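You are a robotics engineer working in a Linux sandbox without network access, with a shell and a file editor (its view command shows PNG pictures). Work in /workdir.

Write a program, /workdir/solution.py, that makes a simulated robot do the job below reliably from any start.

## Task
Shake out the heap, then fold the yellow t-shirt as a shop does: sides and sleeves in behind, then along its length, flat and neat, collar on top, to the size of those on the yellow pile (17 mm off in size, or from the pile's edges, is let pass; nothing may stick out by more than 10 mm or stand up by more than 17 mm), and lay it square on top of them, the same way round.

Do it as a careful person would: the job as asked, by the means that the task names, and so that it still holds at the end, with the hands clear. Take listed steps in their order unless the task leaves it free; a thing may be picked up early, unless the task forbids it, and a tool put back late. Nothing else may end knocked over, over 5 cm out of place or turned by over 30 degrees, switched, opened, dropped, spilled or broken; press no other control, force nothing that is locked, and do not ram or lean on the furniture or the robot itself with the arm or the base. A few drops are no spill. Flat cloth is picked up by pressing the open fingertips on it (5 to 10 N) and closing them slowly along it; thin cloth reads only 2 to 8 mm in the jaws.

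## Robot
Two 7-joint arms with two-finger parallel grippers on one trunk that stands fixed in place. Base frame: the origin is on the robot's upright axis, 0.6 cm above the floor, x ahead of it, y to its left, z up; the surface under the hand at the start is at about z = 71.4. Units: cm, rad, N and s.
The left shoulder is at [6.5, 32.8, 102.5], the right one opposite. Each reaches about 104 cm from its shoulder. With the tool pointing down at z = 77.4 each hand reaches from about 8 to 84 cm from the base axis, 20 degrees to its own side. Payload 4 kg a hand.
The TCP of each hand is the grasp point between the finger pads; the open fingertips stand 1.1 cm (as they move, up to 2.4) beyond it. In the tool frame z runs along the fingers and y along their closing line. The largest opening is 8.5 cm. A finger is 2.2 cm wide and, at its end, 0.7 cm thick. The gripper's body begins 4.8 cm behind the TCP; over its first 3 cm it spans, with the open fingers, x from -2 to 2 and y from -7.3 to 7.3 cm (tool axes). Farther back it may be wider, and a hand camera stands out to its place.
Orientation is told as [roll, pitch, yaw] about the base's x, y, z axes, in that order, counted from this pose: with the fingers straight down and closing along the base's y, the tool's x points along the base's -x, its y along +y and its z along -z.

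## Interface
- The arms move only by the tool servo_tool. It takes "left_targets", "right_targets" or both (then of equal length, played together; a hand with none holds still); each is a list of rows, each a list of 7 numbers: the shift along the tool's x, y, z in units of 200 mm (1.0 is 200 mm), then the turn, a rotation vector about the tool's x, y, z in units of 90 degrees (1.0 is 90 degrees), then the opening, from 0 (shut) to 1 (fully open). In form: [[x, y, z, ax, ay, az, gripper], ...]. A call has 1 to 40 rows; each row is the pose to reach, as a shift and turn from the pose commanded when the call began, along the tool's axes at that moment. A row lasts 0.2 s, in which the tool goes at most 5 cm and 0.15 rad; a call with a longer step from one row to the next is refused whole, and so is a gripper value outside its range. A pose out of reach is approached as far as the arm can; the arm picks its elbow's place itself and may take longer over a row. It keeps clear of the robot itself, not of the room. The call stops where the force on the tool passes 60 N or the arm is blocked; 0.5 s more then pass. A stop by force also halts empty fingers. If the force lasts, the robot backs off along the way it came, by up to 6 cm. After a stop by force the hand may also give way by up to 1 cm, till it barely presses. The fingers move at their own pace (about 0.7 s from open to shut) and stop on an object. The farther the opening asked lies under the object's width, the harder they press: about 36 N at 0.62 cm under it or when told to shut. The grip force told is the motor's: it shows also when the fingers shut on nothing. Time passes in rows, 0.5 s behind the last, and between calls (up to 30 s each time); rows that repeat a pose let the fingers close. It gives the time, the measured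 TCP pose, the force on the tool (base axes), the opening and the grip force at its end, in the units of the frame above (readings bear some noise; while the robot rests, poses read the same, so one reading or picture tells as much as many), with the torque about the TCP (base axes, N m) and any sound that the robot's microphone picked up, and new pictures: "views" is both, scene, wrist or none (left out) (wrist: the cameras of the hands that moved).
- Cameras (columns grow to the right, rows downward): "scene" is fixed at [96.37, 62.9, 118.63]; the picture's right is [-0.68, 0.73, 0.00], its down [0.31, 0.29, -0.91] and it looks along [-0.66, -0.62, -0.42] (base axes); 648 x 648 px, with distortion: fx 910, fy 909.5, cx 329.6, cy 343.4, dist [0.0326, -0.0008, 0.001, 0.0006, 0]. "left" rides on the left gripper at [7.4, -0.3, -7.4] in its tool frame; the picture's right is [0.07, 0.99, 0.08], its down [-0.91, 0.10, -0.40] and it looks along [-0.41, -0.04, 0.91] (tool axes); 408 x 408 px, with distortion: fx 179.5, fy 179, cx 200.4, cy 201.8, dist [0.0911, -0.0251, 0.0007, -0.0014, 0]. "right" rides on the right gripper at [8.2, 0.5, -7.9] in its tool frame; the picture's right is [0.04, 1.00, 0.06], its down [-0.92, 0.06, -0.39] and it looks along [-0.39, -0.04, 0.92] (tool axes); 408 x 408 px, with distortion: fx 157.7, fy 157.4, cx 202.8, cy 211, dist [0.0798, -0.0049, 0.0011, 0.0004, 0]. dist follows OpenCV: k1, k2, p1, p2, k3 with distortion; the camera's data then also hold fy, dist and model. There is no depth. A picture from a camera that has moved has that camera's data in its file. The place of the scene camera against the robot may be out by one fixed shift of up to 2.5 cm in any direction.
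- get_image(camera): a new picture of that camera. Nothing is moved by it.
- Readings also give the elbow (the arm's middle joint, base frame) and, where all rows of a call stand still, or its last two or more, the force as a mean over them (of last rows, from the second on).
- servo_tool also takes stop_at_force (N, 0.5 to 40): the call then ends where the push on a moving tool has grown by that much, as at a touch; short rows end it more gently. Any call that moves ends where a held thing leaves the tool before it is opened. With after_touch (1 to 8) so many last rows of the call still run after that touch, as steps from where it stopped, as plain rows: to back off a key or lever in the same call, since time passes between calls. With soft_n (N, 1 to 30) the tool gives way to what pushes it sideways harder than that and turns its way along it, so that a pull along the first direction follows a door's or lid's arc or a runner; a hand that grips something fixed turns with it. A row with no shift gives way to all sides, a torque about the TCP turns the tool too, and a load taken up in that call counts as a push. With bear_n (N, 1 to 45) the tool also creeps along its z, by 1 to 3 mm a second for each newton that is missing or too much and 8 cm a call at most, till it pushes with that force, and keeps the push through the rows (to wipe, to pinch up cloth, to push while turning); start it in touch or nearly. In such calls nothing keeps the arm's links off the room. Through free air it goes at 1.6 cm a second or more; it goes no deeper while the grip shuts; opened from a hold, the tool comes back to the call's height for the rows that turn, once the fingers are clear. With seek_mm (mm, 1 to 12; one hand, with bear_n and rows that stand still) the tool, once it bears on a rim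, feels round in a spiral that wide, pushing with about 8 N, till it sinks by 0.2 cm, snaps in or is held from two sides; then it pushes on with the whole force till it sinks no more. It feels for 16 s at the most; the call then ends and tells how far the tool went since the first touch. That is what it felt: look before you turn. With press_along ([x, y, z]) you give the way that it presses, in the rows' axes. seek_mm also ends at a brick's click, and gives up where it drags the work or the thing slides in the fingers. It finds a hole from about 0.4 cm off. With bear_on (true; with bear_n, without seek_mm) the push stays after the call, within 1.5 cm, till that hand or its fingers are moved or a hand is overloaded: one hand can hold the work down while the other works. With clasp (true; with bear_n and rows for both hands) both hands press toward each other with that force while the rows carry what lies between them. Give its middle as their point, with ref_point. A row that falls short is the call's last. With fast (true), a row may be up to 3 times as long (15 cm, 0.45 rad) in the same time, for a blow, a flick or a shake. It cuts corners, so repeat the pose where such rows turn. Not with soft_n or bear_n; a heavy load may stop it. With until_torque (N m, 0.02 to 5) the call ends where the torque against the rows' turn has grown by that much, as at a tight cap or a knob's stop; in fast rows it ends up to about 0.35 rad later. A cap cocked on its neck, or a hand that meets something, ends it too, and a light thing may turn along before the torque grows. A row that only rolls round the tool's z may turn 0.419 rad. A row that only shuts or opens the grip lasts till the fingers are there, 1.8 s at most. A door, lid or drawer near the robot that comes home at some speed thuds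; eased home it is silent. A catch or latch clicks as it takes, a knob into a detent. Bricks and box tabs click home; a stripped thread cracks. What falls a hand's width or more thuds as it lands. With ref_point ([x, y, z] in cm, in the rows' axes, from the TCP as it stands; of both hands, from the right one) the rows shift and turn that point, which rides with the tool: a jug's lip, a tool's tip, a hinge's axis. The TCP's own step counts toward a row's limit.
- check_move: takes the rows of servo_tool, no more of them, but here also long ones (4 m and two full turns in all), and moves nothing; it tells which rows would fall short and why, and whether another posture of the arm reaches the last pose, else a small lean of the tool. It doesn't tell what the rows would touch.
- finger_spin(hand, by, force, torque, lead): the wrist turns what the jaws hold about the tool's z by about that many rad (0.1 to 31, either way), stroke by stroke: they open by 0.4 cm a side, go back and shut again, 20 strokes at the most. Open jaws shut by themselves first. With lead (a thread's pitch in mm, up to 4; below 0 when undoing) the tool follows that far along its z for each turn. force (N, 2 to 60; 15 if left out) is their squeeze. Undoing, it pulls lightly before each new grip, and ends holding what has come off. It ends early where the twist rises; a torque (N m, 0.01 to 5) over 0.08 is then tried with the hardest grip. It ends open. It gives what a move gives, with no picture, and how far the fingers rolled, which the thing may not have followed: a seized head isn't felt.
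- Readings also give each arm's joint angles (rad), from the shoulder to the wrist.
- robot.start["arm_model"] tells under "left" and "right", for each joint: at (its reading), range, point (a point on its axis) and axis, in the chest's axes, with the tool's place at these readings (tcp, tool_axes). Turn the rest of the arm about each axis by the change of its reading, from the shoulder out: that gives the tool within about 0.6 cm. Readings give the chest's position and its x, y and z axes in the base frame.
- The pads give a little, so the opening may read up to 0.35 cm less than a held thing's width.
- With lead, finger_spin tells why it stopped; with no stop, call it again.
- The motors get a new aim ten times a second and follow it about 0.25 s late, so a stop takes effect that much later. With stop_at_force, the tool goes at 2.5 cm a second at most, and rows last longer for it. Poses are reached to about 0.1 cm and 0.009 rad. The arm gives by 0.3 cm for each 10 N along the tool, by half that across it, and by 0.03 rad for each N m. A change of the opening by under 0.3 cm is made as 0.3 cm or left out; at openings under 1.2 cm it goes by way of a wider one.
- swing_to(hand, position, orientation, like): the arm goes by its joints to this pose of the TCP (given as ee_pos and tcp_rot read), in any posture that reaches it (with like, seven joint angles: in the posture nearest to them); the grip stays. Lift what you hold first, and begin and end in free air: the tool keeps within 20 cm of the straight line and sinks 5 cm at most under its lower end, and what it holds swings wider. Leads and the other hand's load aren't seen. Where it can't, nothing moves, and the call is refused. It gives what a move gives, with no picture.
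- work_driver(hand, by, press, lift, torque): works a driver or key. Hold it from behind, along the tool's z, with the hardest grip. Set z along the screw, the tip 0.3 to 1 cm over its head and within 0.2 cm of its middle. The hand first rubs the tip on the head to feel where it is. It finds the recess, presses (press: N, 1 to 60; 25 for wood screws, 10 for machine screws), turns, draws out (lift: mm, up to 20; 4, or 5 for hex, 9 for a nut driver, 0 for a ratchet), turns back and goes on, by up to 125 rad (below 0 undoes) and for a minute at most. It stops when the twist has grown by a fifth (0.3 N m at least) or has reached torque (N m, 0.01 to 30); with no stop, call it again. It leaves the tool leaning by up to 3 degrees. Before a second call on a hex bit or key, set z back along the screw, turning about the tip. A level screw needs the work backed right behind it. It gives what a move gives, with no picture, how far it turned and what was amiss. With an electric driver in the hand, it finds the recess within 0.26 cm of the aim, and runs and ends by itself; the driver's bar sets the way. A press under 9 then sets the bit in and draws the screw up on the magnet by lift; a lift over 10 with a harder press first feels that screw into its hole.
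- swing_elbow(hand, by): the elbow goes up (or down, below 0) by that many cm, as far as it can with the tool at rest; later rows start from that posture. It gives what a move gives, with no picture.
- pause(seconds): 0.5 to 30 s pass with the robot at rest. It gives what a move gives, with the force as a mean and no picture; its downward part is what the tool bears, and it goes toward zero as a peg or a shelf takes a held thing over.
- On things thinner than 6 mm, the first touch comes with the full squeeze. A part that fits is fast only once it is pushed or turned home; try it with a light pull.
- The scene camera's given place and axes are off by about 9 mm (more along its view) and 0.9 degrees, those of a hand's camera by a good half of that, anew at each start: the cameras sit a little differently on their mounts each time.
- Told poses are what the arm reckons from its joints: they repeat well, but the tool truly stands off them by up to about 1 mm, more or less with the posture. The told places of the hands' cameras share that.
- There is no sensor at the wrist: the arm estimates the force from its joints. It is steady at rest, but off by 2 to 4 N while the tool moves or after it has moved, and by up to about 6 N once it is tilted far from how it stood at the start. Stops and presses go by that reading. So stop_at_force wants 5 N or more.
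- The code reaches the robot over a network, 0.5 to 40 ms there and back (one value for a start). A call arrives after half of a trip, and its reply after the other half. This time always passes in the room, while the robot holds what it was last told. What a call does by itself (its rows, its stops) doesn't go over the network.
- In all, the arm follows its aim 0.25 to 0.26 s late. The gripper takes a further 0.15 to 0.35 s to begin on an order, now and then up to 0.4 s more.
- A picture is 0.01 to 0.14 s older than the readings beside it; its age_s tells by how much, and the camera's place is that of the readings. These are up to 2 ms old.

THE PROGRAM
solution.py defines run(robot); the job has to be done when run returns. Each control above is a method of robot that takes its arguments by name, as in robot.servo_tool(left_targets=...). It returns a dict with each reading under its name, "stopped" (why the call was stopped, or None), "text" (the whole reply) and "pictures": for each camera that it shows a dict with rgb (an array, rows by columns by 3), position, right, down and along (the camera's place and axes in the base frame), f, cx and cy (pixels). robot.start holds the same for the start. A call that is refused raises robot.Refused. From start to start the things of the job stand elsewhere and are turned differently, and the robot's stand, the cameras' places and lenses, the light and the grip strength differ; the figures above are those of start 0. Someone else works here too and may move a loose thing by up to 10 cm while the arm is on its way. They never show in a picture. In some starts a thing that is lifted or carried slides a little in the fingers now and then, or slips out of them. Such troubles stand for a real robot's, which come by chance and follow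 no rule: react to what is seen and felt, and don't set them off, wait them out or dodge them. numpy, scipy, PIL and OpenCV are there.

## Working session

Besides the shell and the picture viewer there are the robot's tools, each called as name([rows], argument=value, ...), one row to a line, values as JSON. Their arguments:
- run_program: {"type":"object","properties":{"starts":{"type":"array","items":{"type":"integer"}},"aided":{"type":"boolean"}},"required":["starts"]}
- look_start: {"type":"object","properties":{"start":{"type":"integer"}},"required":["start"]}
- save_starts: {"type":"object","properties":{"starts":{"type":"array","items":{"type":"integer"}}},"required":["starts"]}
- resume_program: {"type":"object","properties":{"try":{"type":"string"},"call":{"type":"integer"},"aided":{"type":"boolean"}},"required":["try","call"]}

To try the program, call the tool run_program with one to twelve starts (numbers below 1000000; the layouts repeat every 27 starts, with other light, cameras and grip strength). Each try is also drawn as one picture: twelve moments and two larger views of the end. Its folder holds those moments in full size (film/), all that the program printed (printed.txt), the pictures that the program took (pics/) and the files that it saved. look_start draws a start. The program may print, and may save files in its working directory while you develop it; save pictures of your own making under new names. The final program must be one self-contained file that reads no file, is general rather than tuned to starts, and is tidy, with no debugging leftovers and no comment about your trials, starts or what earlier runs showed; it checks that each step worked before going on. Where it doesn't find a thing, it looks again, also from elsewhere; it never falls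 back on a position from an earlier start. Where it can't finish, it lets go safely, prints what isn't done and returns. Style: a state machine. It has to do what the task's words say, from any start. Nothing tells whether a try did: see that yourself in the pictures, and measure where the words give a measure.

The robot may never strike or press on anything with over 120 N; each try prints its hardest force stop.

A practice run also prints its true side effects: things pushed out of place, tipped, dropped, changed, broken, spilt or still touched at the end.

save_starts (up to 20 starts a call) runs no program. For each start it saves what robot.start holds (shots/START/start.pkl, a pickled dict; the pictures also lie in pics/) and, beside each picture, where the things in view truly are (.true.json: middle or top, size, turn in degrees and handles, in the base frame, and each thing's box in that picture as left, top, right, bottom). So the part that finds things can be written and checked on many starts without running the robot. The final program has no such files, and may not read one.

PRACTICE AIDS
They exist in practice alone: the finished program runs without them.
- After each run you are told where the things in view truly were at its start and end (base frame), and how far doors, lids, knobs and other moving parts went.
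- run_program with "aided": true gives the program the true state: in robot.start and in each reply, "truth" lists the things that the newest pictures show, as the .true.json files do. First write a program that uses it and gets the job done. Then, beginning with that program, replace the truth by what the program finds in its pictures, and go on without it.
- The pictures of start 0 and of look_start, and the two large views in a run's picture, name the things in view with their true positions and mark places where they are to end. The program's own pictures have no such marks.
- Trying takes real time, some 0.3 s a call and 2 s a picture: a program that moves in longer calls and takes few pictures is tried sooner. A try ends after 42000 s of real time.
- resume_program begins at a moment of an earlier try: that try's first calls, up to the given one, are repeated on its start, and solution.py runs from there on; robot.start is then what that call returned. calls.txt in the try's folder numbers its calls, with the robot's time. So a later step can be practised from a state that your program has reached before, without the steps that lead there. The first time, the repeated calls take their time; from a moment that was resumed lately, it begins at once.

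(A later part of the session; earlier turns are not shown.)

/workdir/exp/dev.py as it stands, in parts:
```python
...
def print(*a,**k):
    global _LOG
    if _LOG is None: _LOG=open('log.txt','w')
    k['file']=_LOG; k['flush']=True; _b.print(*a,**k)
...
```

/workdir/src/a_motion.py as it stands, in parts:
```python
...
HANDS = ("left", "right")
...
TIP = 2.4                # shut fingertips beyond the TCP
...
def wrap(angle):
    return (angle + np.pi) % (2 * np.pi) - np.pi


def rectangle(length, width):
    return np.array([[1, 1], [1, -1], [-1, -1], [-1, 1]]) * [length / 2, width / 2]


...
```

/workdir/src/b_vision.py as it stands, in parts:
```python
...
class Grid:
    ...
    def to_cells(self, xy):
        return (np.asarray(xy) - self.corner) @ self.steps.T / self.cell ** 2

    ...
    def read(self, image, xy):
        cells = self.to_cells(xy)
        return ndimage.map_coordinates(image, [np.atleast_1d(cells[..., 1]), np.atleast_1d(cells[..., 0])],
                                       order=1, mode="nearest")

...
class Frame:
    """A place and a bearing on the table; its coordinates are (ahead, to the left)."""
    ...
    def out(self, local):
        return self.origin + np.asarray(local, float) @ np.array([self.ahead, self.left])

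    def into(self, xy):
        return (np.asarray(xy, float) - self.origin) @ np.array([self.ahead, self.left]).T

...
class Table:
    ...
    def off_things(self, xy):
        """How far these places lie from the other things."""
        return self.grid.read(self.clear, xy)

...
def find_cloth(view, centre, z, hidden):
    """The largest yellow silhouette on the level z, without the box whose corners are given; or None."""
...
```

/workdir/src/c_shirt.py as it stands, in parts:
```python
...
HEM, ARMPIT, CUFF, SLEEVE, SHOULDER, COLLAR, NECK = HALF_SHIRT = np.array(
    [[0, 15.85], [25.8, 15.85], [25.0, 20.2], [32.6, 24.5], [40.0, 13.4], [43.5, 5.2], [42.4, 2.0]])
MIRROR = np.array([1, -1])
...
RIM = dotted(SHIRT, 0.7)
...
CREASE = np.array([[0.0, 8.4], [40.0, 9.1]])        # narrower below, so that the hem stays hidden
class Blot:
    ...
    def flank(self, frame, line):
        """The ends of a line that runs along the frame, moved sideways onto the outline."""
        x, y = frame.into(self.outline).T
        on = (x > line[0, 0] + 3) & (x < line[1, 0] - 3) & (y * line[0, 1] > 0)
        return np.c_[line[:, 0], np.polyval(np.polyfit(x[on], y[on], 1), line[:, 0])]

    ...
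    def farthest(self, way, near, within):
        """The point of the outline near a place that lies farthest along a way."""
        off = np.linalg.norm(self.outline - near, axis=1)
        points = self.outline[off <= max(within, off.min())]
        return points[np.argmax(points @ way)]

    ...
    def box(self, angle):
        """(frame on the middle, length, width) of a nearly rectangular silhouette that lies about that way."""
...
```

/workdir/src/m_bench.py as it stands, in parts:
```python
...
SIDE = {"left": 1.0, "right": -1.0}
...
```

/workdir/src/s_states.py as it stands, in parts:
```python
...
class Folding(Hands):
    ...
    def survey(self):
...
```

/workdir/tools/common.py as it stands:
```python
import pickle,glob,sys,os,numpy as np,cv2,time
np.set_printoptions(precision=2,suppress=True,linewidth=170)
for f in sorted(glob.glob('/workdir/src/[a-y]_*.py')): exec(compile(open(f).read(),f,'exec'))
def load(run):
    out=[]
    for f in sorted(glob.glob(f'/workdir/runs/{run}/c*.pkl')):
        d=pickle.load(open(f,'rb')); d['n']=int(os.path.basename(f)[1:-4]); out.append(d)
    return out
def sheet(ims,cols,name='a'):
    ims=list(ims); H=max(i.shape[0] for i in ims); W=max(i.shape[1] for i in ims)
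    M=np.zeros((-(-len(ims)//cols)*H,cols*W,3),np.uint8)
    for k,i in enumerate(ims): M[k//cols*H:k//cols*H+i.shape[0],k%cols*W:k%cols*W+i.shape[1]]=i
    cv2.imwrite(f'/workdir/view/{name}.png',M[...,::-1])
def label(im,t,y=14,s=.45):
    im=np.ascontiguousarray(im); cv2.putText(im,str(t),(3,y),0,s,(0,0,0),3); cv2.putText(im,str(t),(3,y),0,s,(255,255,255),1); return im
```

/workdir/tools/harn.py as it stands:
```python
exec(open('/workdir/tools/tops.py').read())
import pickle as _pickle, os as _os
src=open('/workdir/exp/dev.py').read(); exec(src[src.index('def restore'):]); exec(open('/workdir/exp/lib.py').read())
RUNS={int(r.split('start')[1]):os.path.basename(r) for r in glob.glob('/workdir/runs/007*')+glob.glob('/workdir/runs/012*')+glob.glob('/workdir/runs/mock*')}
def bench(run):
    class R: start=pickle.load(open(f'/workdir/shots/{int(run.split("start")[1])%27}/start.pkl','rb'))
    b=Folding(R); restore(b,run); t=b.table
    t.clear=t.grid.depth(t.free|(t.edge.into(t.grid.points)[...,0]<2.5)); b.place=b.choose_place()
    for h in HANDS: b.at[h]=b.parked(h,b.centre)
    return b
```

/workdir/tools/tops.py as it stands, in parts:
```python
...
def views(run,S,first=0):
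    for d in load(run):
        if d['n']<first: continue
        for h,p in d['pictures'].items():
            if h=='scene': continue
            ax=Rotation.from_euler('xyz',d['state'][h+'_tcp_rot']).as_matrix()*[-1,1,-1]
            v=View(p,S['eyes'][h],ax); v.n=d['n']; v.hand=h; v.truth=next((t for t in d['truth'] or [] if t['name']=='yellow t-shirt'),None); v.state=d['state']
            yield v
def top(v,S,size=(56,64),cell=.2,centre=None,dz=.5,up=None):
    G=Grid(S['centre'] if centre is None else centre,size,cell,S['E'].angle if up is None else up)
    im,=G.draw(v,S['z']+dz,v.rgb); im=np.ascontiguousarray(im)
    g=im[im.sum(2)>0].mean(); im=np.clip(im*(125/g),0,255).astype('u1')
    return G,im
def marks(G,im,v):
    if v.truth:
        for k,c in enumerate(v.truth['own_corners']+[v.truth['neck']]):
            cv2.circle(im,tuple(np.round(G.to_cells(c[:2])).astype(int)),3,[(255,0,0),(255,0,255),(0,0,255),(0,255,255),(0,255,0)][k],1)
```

View /workdir/view/a.png

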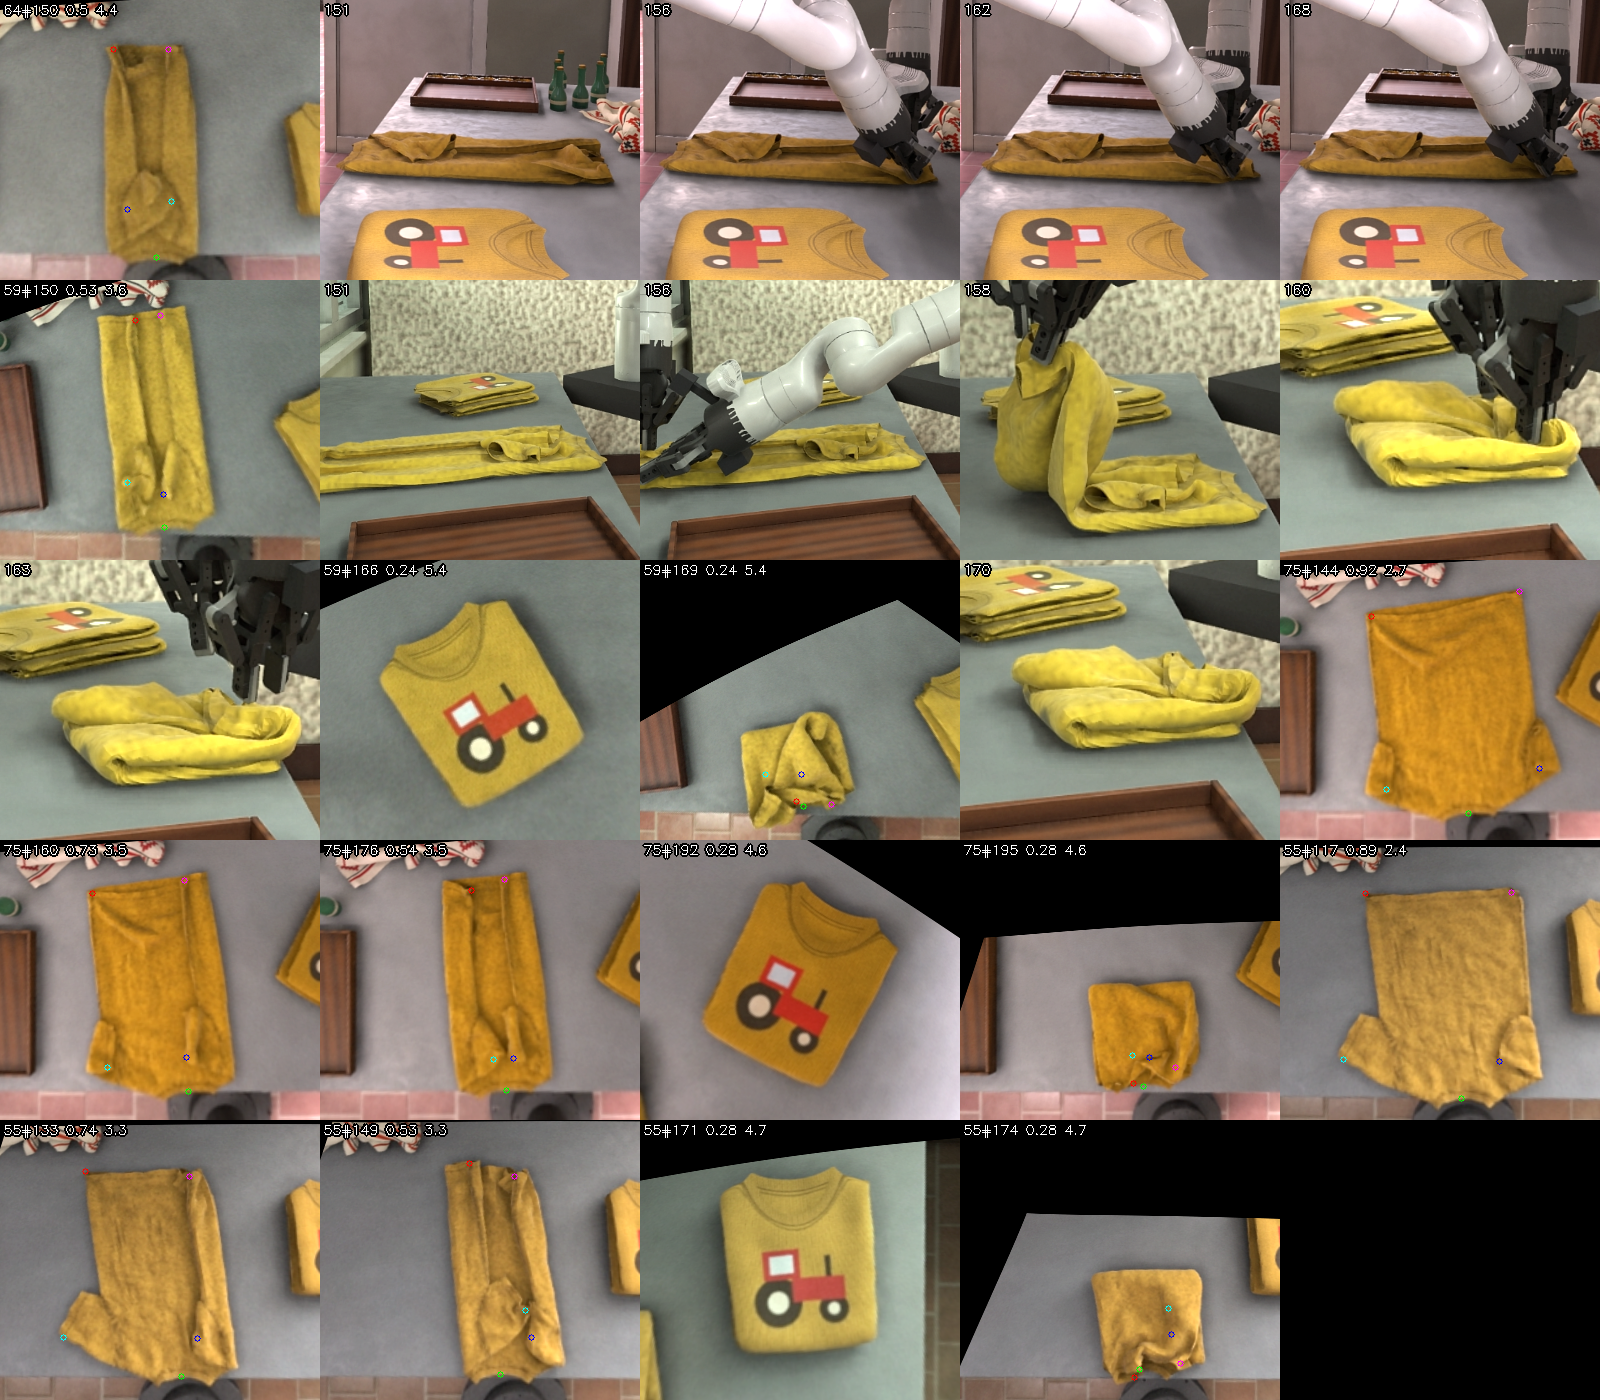

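```bash
cd /workdir && cat > /tmp/pl.py <<'E'
exec(open('/workdir/tools/harn.py').read())
R={}
for r in sorted(glob.glob('/workdir/runs/0*/survey.pkl')): R[int(r.split('start')[1].split('/')[0])%27]=r.split('/')[-2]
for k in range(27):
    if k not in R: R[k]=RUNS[k]
pickle.dump(R,open('/tmp/R.pkl','wb'))
def feats(b,place):
    edge=b.table.edge; rim=b.off_things(place.out(RIM))
    d=lambda x,y: max(np.linalg.norm(place.out((x,y*SIDE[h]))-b.arm[h].shoulder[:2]) for h in HANDS)
    return np.array([wrap(place.angle+np.pi-edge.angle),edge.into(place.origin)[0],d(2,-6),d(31,22),rim[RIM[:,0]>20].min(),rim[RIM[:,0]<20].min(),edge.into(place.out([[41.6,9],[41.6,-9]]))[:,0].min(),edge.into(place.out([SLEEVE,SLEEVE*MIRROR]))[:,0].min()])
def cost(f):
    turn,v,reach,cuff,r1,r2,ledge,cv=f
    return 2*max(0,3-r1)+2*max(0,3.5-r2)+.03*max(0,reach-80)**2+.1*max(0,cuff-92)**2+.3*max(0,-ledge)**2+.3*ledge+2*max(0,4-cv)**2+8*turn**2
for k in range(27):
    b=bench(R[k]); edge=b.table.edge; m=edge.into(b.centre)[1]
    P=[Frame(edge.out((v,m+u)),edge.angle+np.pi+t) for v,u,t in product(np.arange(36,45,1),np.arange(-16,16.1,1),np.arange(-.35,.36,.05))]
    F=[feats(b,p) for p in P]; print(k,feats(b,b.place).round(1),min(F,key=cost).round(2))
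E
python3 /tmp/pl.py
```

```text
0 [ 0.1 42.5 86.1 79.3  3.5  4.1  0.2  7.6] [ 0.   41.   81.79 77.72  3.14  4.59 -0.6   8.4 ]
1 [ 0.  41.5 89.9 85.3  4.   3.7 -0.1  8.9] [-0.05 41.   88.17 84.87  3.76  3.69 -1.    7.22]
2 [ 0.  41.5 95.8 93.6  3.2  3.8 -0.1  8.9] [ 0.   40.   94.02 91.9   3.04  3.19 -1.6   7.4 ]
3 [ 0.  41.5 88.7 87.6  3.5  4.  -0.1  8.9] [-0.05 41.   87.57 88.37  2.95  3.9  -1.    7.22]
4 [ 0.1 42.  94.5 90.7  1.4  4.2 -0.3  7.1] [ 0.1  39.   91.71 88.8   2.59  4.05 -3.29  4.12]
5 [ 0.2 42.  96.6 79.3 -0.6  2.8 -0.6  5.2] [ 0.15 40.   94.78 76.67  0.28  2.84 -2.48  4.1 ]
6 [ 0.1 42.  90.7 84.5  3.4  3.8 -0.3  7.1] [-0.05 41.   85.65 83.5   2.95  3.62 -1.    7.22]
7 [ 0.1 42.  91.2 83.3  3.6  4.  -0.3  7.1] [-0.25 42.   84.29 86.4   3.79  4.37 -0.53  4.35]
8 [ 0.  41.5 94.5 93.3 -0.9  3.7 -0.1  8.9] [ 0.   39.   91.55 90.73  0.32  3.46 -2.6   6.4 ]
9 [ 0.1 42.5 84.8 80.3  2.   3.9  0.2  7.6] [-0.15 40.   77.16 80.75  2.87  3.67 -2.48  4.1 ]
10 [ 0.  41.5 91.8 87.6  3.9  3.9 -0.1  8.9] [-0.1  40.   87.55 86.15  3.15  3.97 -2.29  5.12]
11 [ 0.  41.5 81.8 80.1  1.6  3.7 -0.1  8.9] [-0.05 40.   78.88 78.63  2.92  3.79 -2.    6.22]
12 [ 0.  41.5 97.4 94.6  3.   2.7 -0.1  8.9] [ 0.05 40.   97.12 93.09  3.02  3.33 -2.    6.22]
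13 [ 0.  41.  93.9 92.4  3.7  3.7 -0.6  8.4] [-0.05 40.   92.31 92.88  4.51  3.7  -2.    6.22]
14 [ 0.  41.  92.8 92.   1.6  4.3 -0.6  8.4] [-0.15 40.   88.32 92.12  2.85  3.5  -2.48  4.1 ]
15 [ 0.  42.5 96.2 93.3  1.4  2.6  0.9  9.9] [ 0.1  40.   96.03 90.54  2.03  3.43 -2.29  5.12]
16 [ 0.  41.5 83.3 82.6  3.7  4.2 -0.1  8.9] [-0.05 41.   81.94 82.96  3.79  4.06 -1.    7.22]
17 [ 0.  41.5 92.  88.7  3.5  4.  -0.1  8.9] [-0.05 40.   88.85 86.93  3.06  4.75 -2.    6.22]
18 [ 0.  41.  93.6 90.9  1.   4.1 -0.6  8.4] [ 0.   39.   91.6  89.39  1.14  4.45 -2.6   6.4 ]
19 [ 0.  41.5 85.4 87.6  0.2  3.7 -0.1  8.9] [-0.05 41.   83.64 87.43  0.58  3.57 -1.    7.22]
20 [ 0.  41.  96.8 93.9  2.8  4.3 -0.6  8.4] [ 0.   40.   95.65 92.87  3.27  3.46 -1.6   7.4 ]
21 [ 0.1 42.  99.6 93.3  2.4  3.7 -0.3  7.1] [ 0.1  39.   97.01 91.63  2.7   3.57 -3.29  4.12]
22 [ 0.  41.5 85.  83.8  1.7  3.3 -0.1  8.9] [-0.05 40.   82.49 83.18  1.98  4.09 -2.    6.22]
23 [ 0.  41.5 85.2 86.3  3.8  4.2 -0.1  8.9] [-0.05 41.   82.99 85.34  3.81  4.12 -1.    7.22]
24 [ 0.1 42.  86.5 84.7  3.5  4.4 -0.3  7.1] [ 0.05 41.   84.66 84.77  3.31  4.12 -1.    7.22]
25 [ 0.  41.5 83.4 82.3  3.7  4.  -0.1  8.9] [ 0.   41.   82.44 81.14  3.08  4.48 -0.6   8.4 ]
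26 [ 0.1 42.5 89.1 82.   2.7  2.8  0.2  7.6] [ 0.15 40.   87.89 79.99  3.28  3.85 -2.48  4.1 ]
```

```bash
cd /workdir && cat > tools/creases.py <<'E'
exec(open('/workdir/tools/harn.py').read())
import re
def blot_at(b,run,S,n,height):
    v=[v for v in views(run,S,n-3) if v.n<=n][-1]
    pile=np.c_[np.tile(b.pile.out(rectangle(24,20)),(2,1)),[b.z]*4+[b.pile_z]*4]
    return find_cloth(v,b.centre,b.z+height,pile),v
if __name__=='__main__':
  for f in sorted(sum((glob.glob(f'/workdir/runs/{r}*/log.txt') for r in sys.argv[1:]),[])):
    run=f.split('/')[-2]; st=re.findall(r'STATE (\w+) (\d+)',open(f).read()); S=survey(run); b=None
    _all=load(run); load_=load; load=lambda r:_all
    for i in range(len(st)-2):
        if st[i][0]=='fold_first_side' and st[i+2][0]=='fold_length':
            b=b or bench(run); n=[int(s[1]) for s in st[i:i+3]]
            F=[Frame(*pickle.load(open(f'/workdir/runs/{run}/s{k:03d}.pkl','rb'))['shirt']) for k in n]
            (B0,v0),(B1,v1),(B2,v2)=[blot_at(b,run,S,k,h) for k,h in zip(n,(.3,.5,.9))]
            c1=F[0].into(B0.farthest(F[0].left,F[0].out(SLEEVE),7)); c2=F[1].into(B1.farthest(-F[1].left,F[1].out(SLEEVE*MIRROR),7))
            f1=B1.flank(F[1],CREASE)[:,1]; w=B2.flank(F[1],CREASE)[:,1]-B2.flank(F[1],CREASE*MIRROR)[:,1]; sp=B2.box(F[1].angle)[0]
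            print(run[1:3],run[9:],'cuff',c1.round(1),'crease',f1.round(1),'| cuff',c2.round(1),'width',w.round(1),'hem corners',(sp.into(np.array(v2.truth['own_corners'])[:2,:2])+(22,0)).ravel().round(1),'top %.1f %.1f'%(v0.truth['top_z']-b.z,v2.truth['top_z']-b.z))
    load=load_
E
python3 tools/creases.py 019 023
```

```text
19 15 cuff [32.2 24.6] crease [9.5 9.3] | cuff [ 32.9 -23.9] width [17.7 18.4] hem corners [ 1.5 -4.   1.9  3.7] top 1.7 3.8
19 15 cuff [32.2 24.7] crease [9.2 9. ] | cuff [ 33.4 -24.1] width [18.3 19.3] hem corners [ 2.  -3.5  0.8  5. ] top 1.7 4.4
19 16 cuff [34.2 22.2] crease [ 8.9 10.8] | cuff [ 32.8 -24.1] width [17.7 19. ] hem corners [ 2.5 -6.3  1.6  3.8] top 2.4 4.1
19 22 cuff [32.  24.7] crease [9.2 9.5] | cuff [ 32.5 -24.8] width [17.4 18.2] hem corners [ 3.1 -6.5  1.7  3.4] top 1.7 3.2
19 24 cuff [33.8 24. ] crease [8.9 9.8] | cuff [ 35.2 -21.1] width [18.2 18. ] hem corners [ 1.8 -4.6  2.   5.2] top 2.3 4.3
19 25 cuff [35.3 21.1] crease [8.  9.2] | cuff [ 36.8 -19.5] width [18.8 19.3] hem corners [ 4.2 -5.8  1.5  7.3] top 2.0 3.1
19 31 cuff [31.3 25.1] crease [9.5 8.2] | cuff [ 35.6 -21.1] width [16.3 19.5] hem corners [ 4.6 -8.3  0.8  3.1] top 2.8 3.8
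19 35 cuff [32.9 23.1] crease [8.7 9.7] | cuff [ 36.5 -18.8] width [19.4 19.3] hem corners [ 1.5 -3.5  2.1  7.2] top 2.1 3.6
19 36 cuff [35.3 21.5] crease [9.5 9.2] | cuff [ 35.1 -20.6] width [17.1 17.5] hem corners [ 2.1 -2.5  1.2  3.6] top 2.3 3.6
23 54 cuff [33.1 24. ] crease [9.6 8.8] | cuff [ 33.4 -24.3] width [16.9 17.6] hem corners [ 2.4 -4.4  1.7  2.2] top 2.2 4.1
23 55 cuff [33.5 16.3] crease [ 8.6 10. ] | cuff [ 30.4 -24.4] width [17.1 20.2] hem corners [-0.2 -3.7  3.5  4.9] top 2.4 3.3
23 55 cuff [33.  24.9] crease [9.7 9. ] | cuff [ 31.7 -24.6] width [16.9 18.5] hem corners [ 2.  -1.9  1.1  2.8] top 1.7 3.0
23 56 cuff [32.8 23.3] crease [8.8 8.5] | cuff [ 35.9 -18.9] width [18.4 19.2] hem corners [ 2.4 -3.7  1.6  4.3] top 2.9 3.4
23 57 cuff [32.1 24.6] crease [7.7 8.2] | cuff [ 31.9 -25.1] width [17.6 18.5] hem corners [ 2.  -4.8  2.6  7.1] top 1.7 4.0
23 59 cuff [36.  19.5] crease [10.2  9.8] | cuff [ 33.4 -23.3] width [17.8 18.8] hem corners [ 1.5 -1.2  1.1  3.8] top 2.5 3.6
23 60 cuff [33.1 20.9] crease [ 7.6 10. ] | cuff [ 36.6 -18.8] width [18.6 19.2] hem corners [ 0.7 -5.5  1.3  3.1] top 2.3 3.3
23 64 cuff [31.6 25.1] crease [6.8 9.7] | cuff [ 33.7 -23.7] width [15.8 19. ] hem corners [ 0.7 -7.1  0.9  3.8] top 2.1 4.4
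23 64 cuff [32.7 24.3] crease [ 7.8 10.6] | cuff [ 33.3 -24.4] width [17.3 18.1] hem corners [ 0.6 -7.2  2.   3.2] top 1.7 3.9
23 67 cuff [33.9 21. ] crease [10.1 10.3] | cuff [ 32.7 -24.3] width [17.  17.5] hem corners [ 0.8 -3.   1.4  3.9] top 2.8 5.3
23 74 cuff [33.1 25. ] crease [9.2 9.4] | cuff [ 30.8 -22.7] width [17.1 17.9] hem corners [ 1.6 -3.1  2.2  3.2] top 2.3 4.4
23 75 cuff [35.3 19.4] crease [8.6 9.7] | cuff [ 36.  -19.6] width [17.5 19.6] hem corners [ 2.8 -2.7  1.3  4. ] top 2.7 3.5
```

```bash
cd /workdir && cat > tools/contacts.py <<'E'
exec(open('/workdir/tools/tops.py').read())
import re
T=[]
for f in sorted(sum((glob.glob(f'/workdir/runs/{r}*/log.txt') for r in sys.argv[1:]),[])):
    run=f.split('/')[-2]; S=survey(run); C={}; st=None; first={}
    for l in open(f):
        if l.startswith('STATE'): st=l.split()[1]; n0=int(l.split()[2])
        m=re.match(r'   #(\d+) ',l)
        if m: C[int(m[1])]=(st,n0,'bear_n' in l,{h:(np.array(eval(p)),np.array(eval(F)),float(o)) for h,p,F,o in re.findall(r'\| (\w) (\[.*?\]) F(\[.*?\]) o=([-\d.]+)',l)})
    VV=list(views(run,S))
    for n,(st,n0,bear,R) in C.items():
        if bear and st=='fold_length' and len(R)==2:
            v=[v for v in VV if v.n<=n][-1]; s=pickle.load(open(f'/workdir/runs/{run}/c{n+2:03d}.pkl','rb'))['state']
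            F=Frame(*pickle.load(open(f'/workdir/runs/{run}/s{n0:03d}.pkl','rb'))['shirt'])
            G,im=top(v,S,(17,25),1/16,F.out((4,0)),.8,F.angle+np.pi); txt=run[1:3]+'_'+run[9:]
            for H in HANDS:
                h=H[0]; ax=Rotation.from_euler('xyz',s[H+'_tcp_rot']).as_matrix()*[-1,1,-1]
                for (p,_,g),col in((R[h],(255,0,0)),(C[n+1][3][h],(0,0,255))):
                    db=5.69-np.sqrt(5.715**2-(g/2-.55)**2)
                    for sg in(1,-1):
                        P=p+np.array([[1.1,sg*g/2,TIP-db],[-1.1,sg*g/2,TIP-db]])@ax.T; P=P[np.argsort(P[:,2])]; a,c=[tuple(np.round(G.to_cells(q[:2])).astype(int)) for q in P]
                        cv2.line(im,a,c,col,1); cv2.circle(im,a,3,col,-1)
                txt+=' %s %.2f o%.2f'%(h,np.arccos(-ax[2,2]),C[n+1][3][h][2])
            marks(G,im,v); T.append(label(im,txt))
sheet(T,4)
E
python3 tools/contacts.py 023 019
```

```text
(no output)
```

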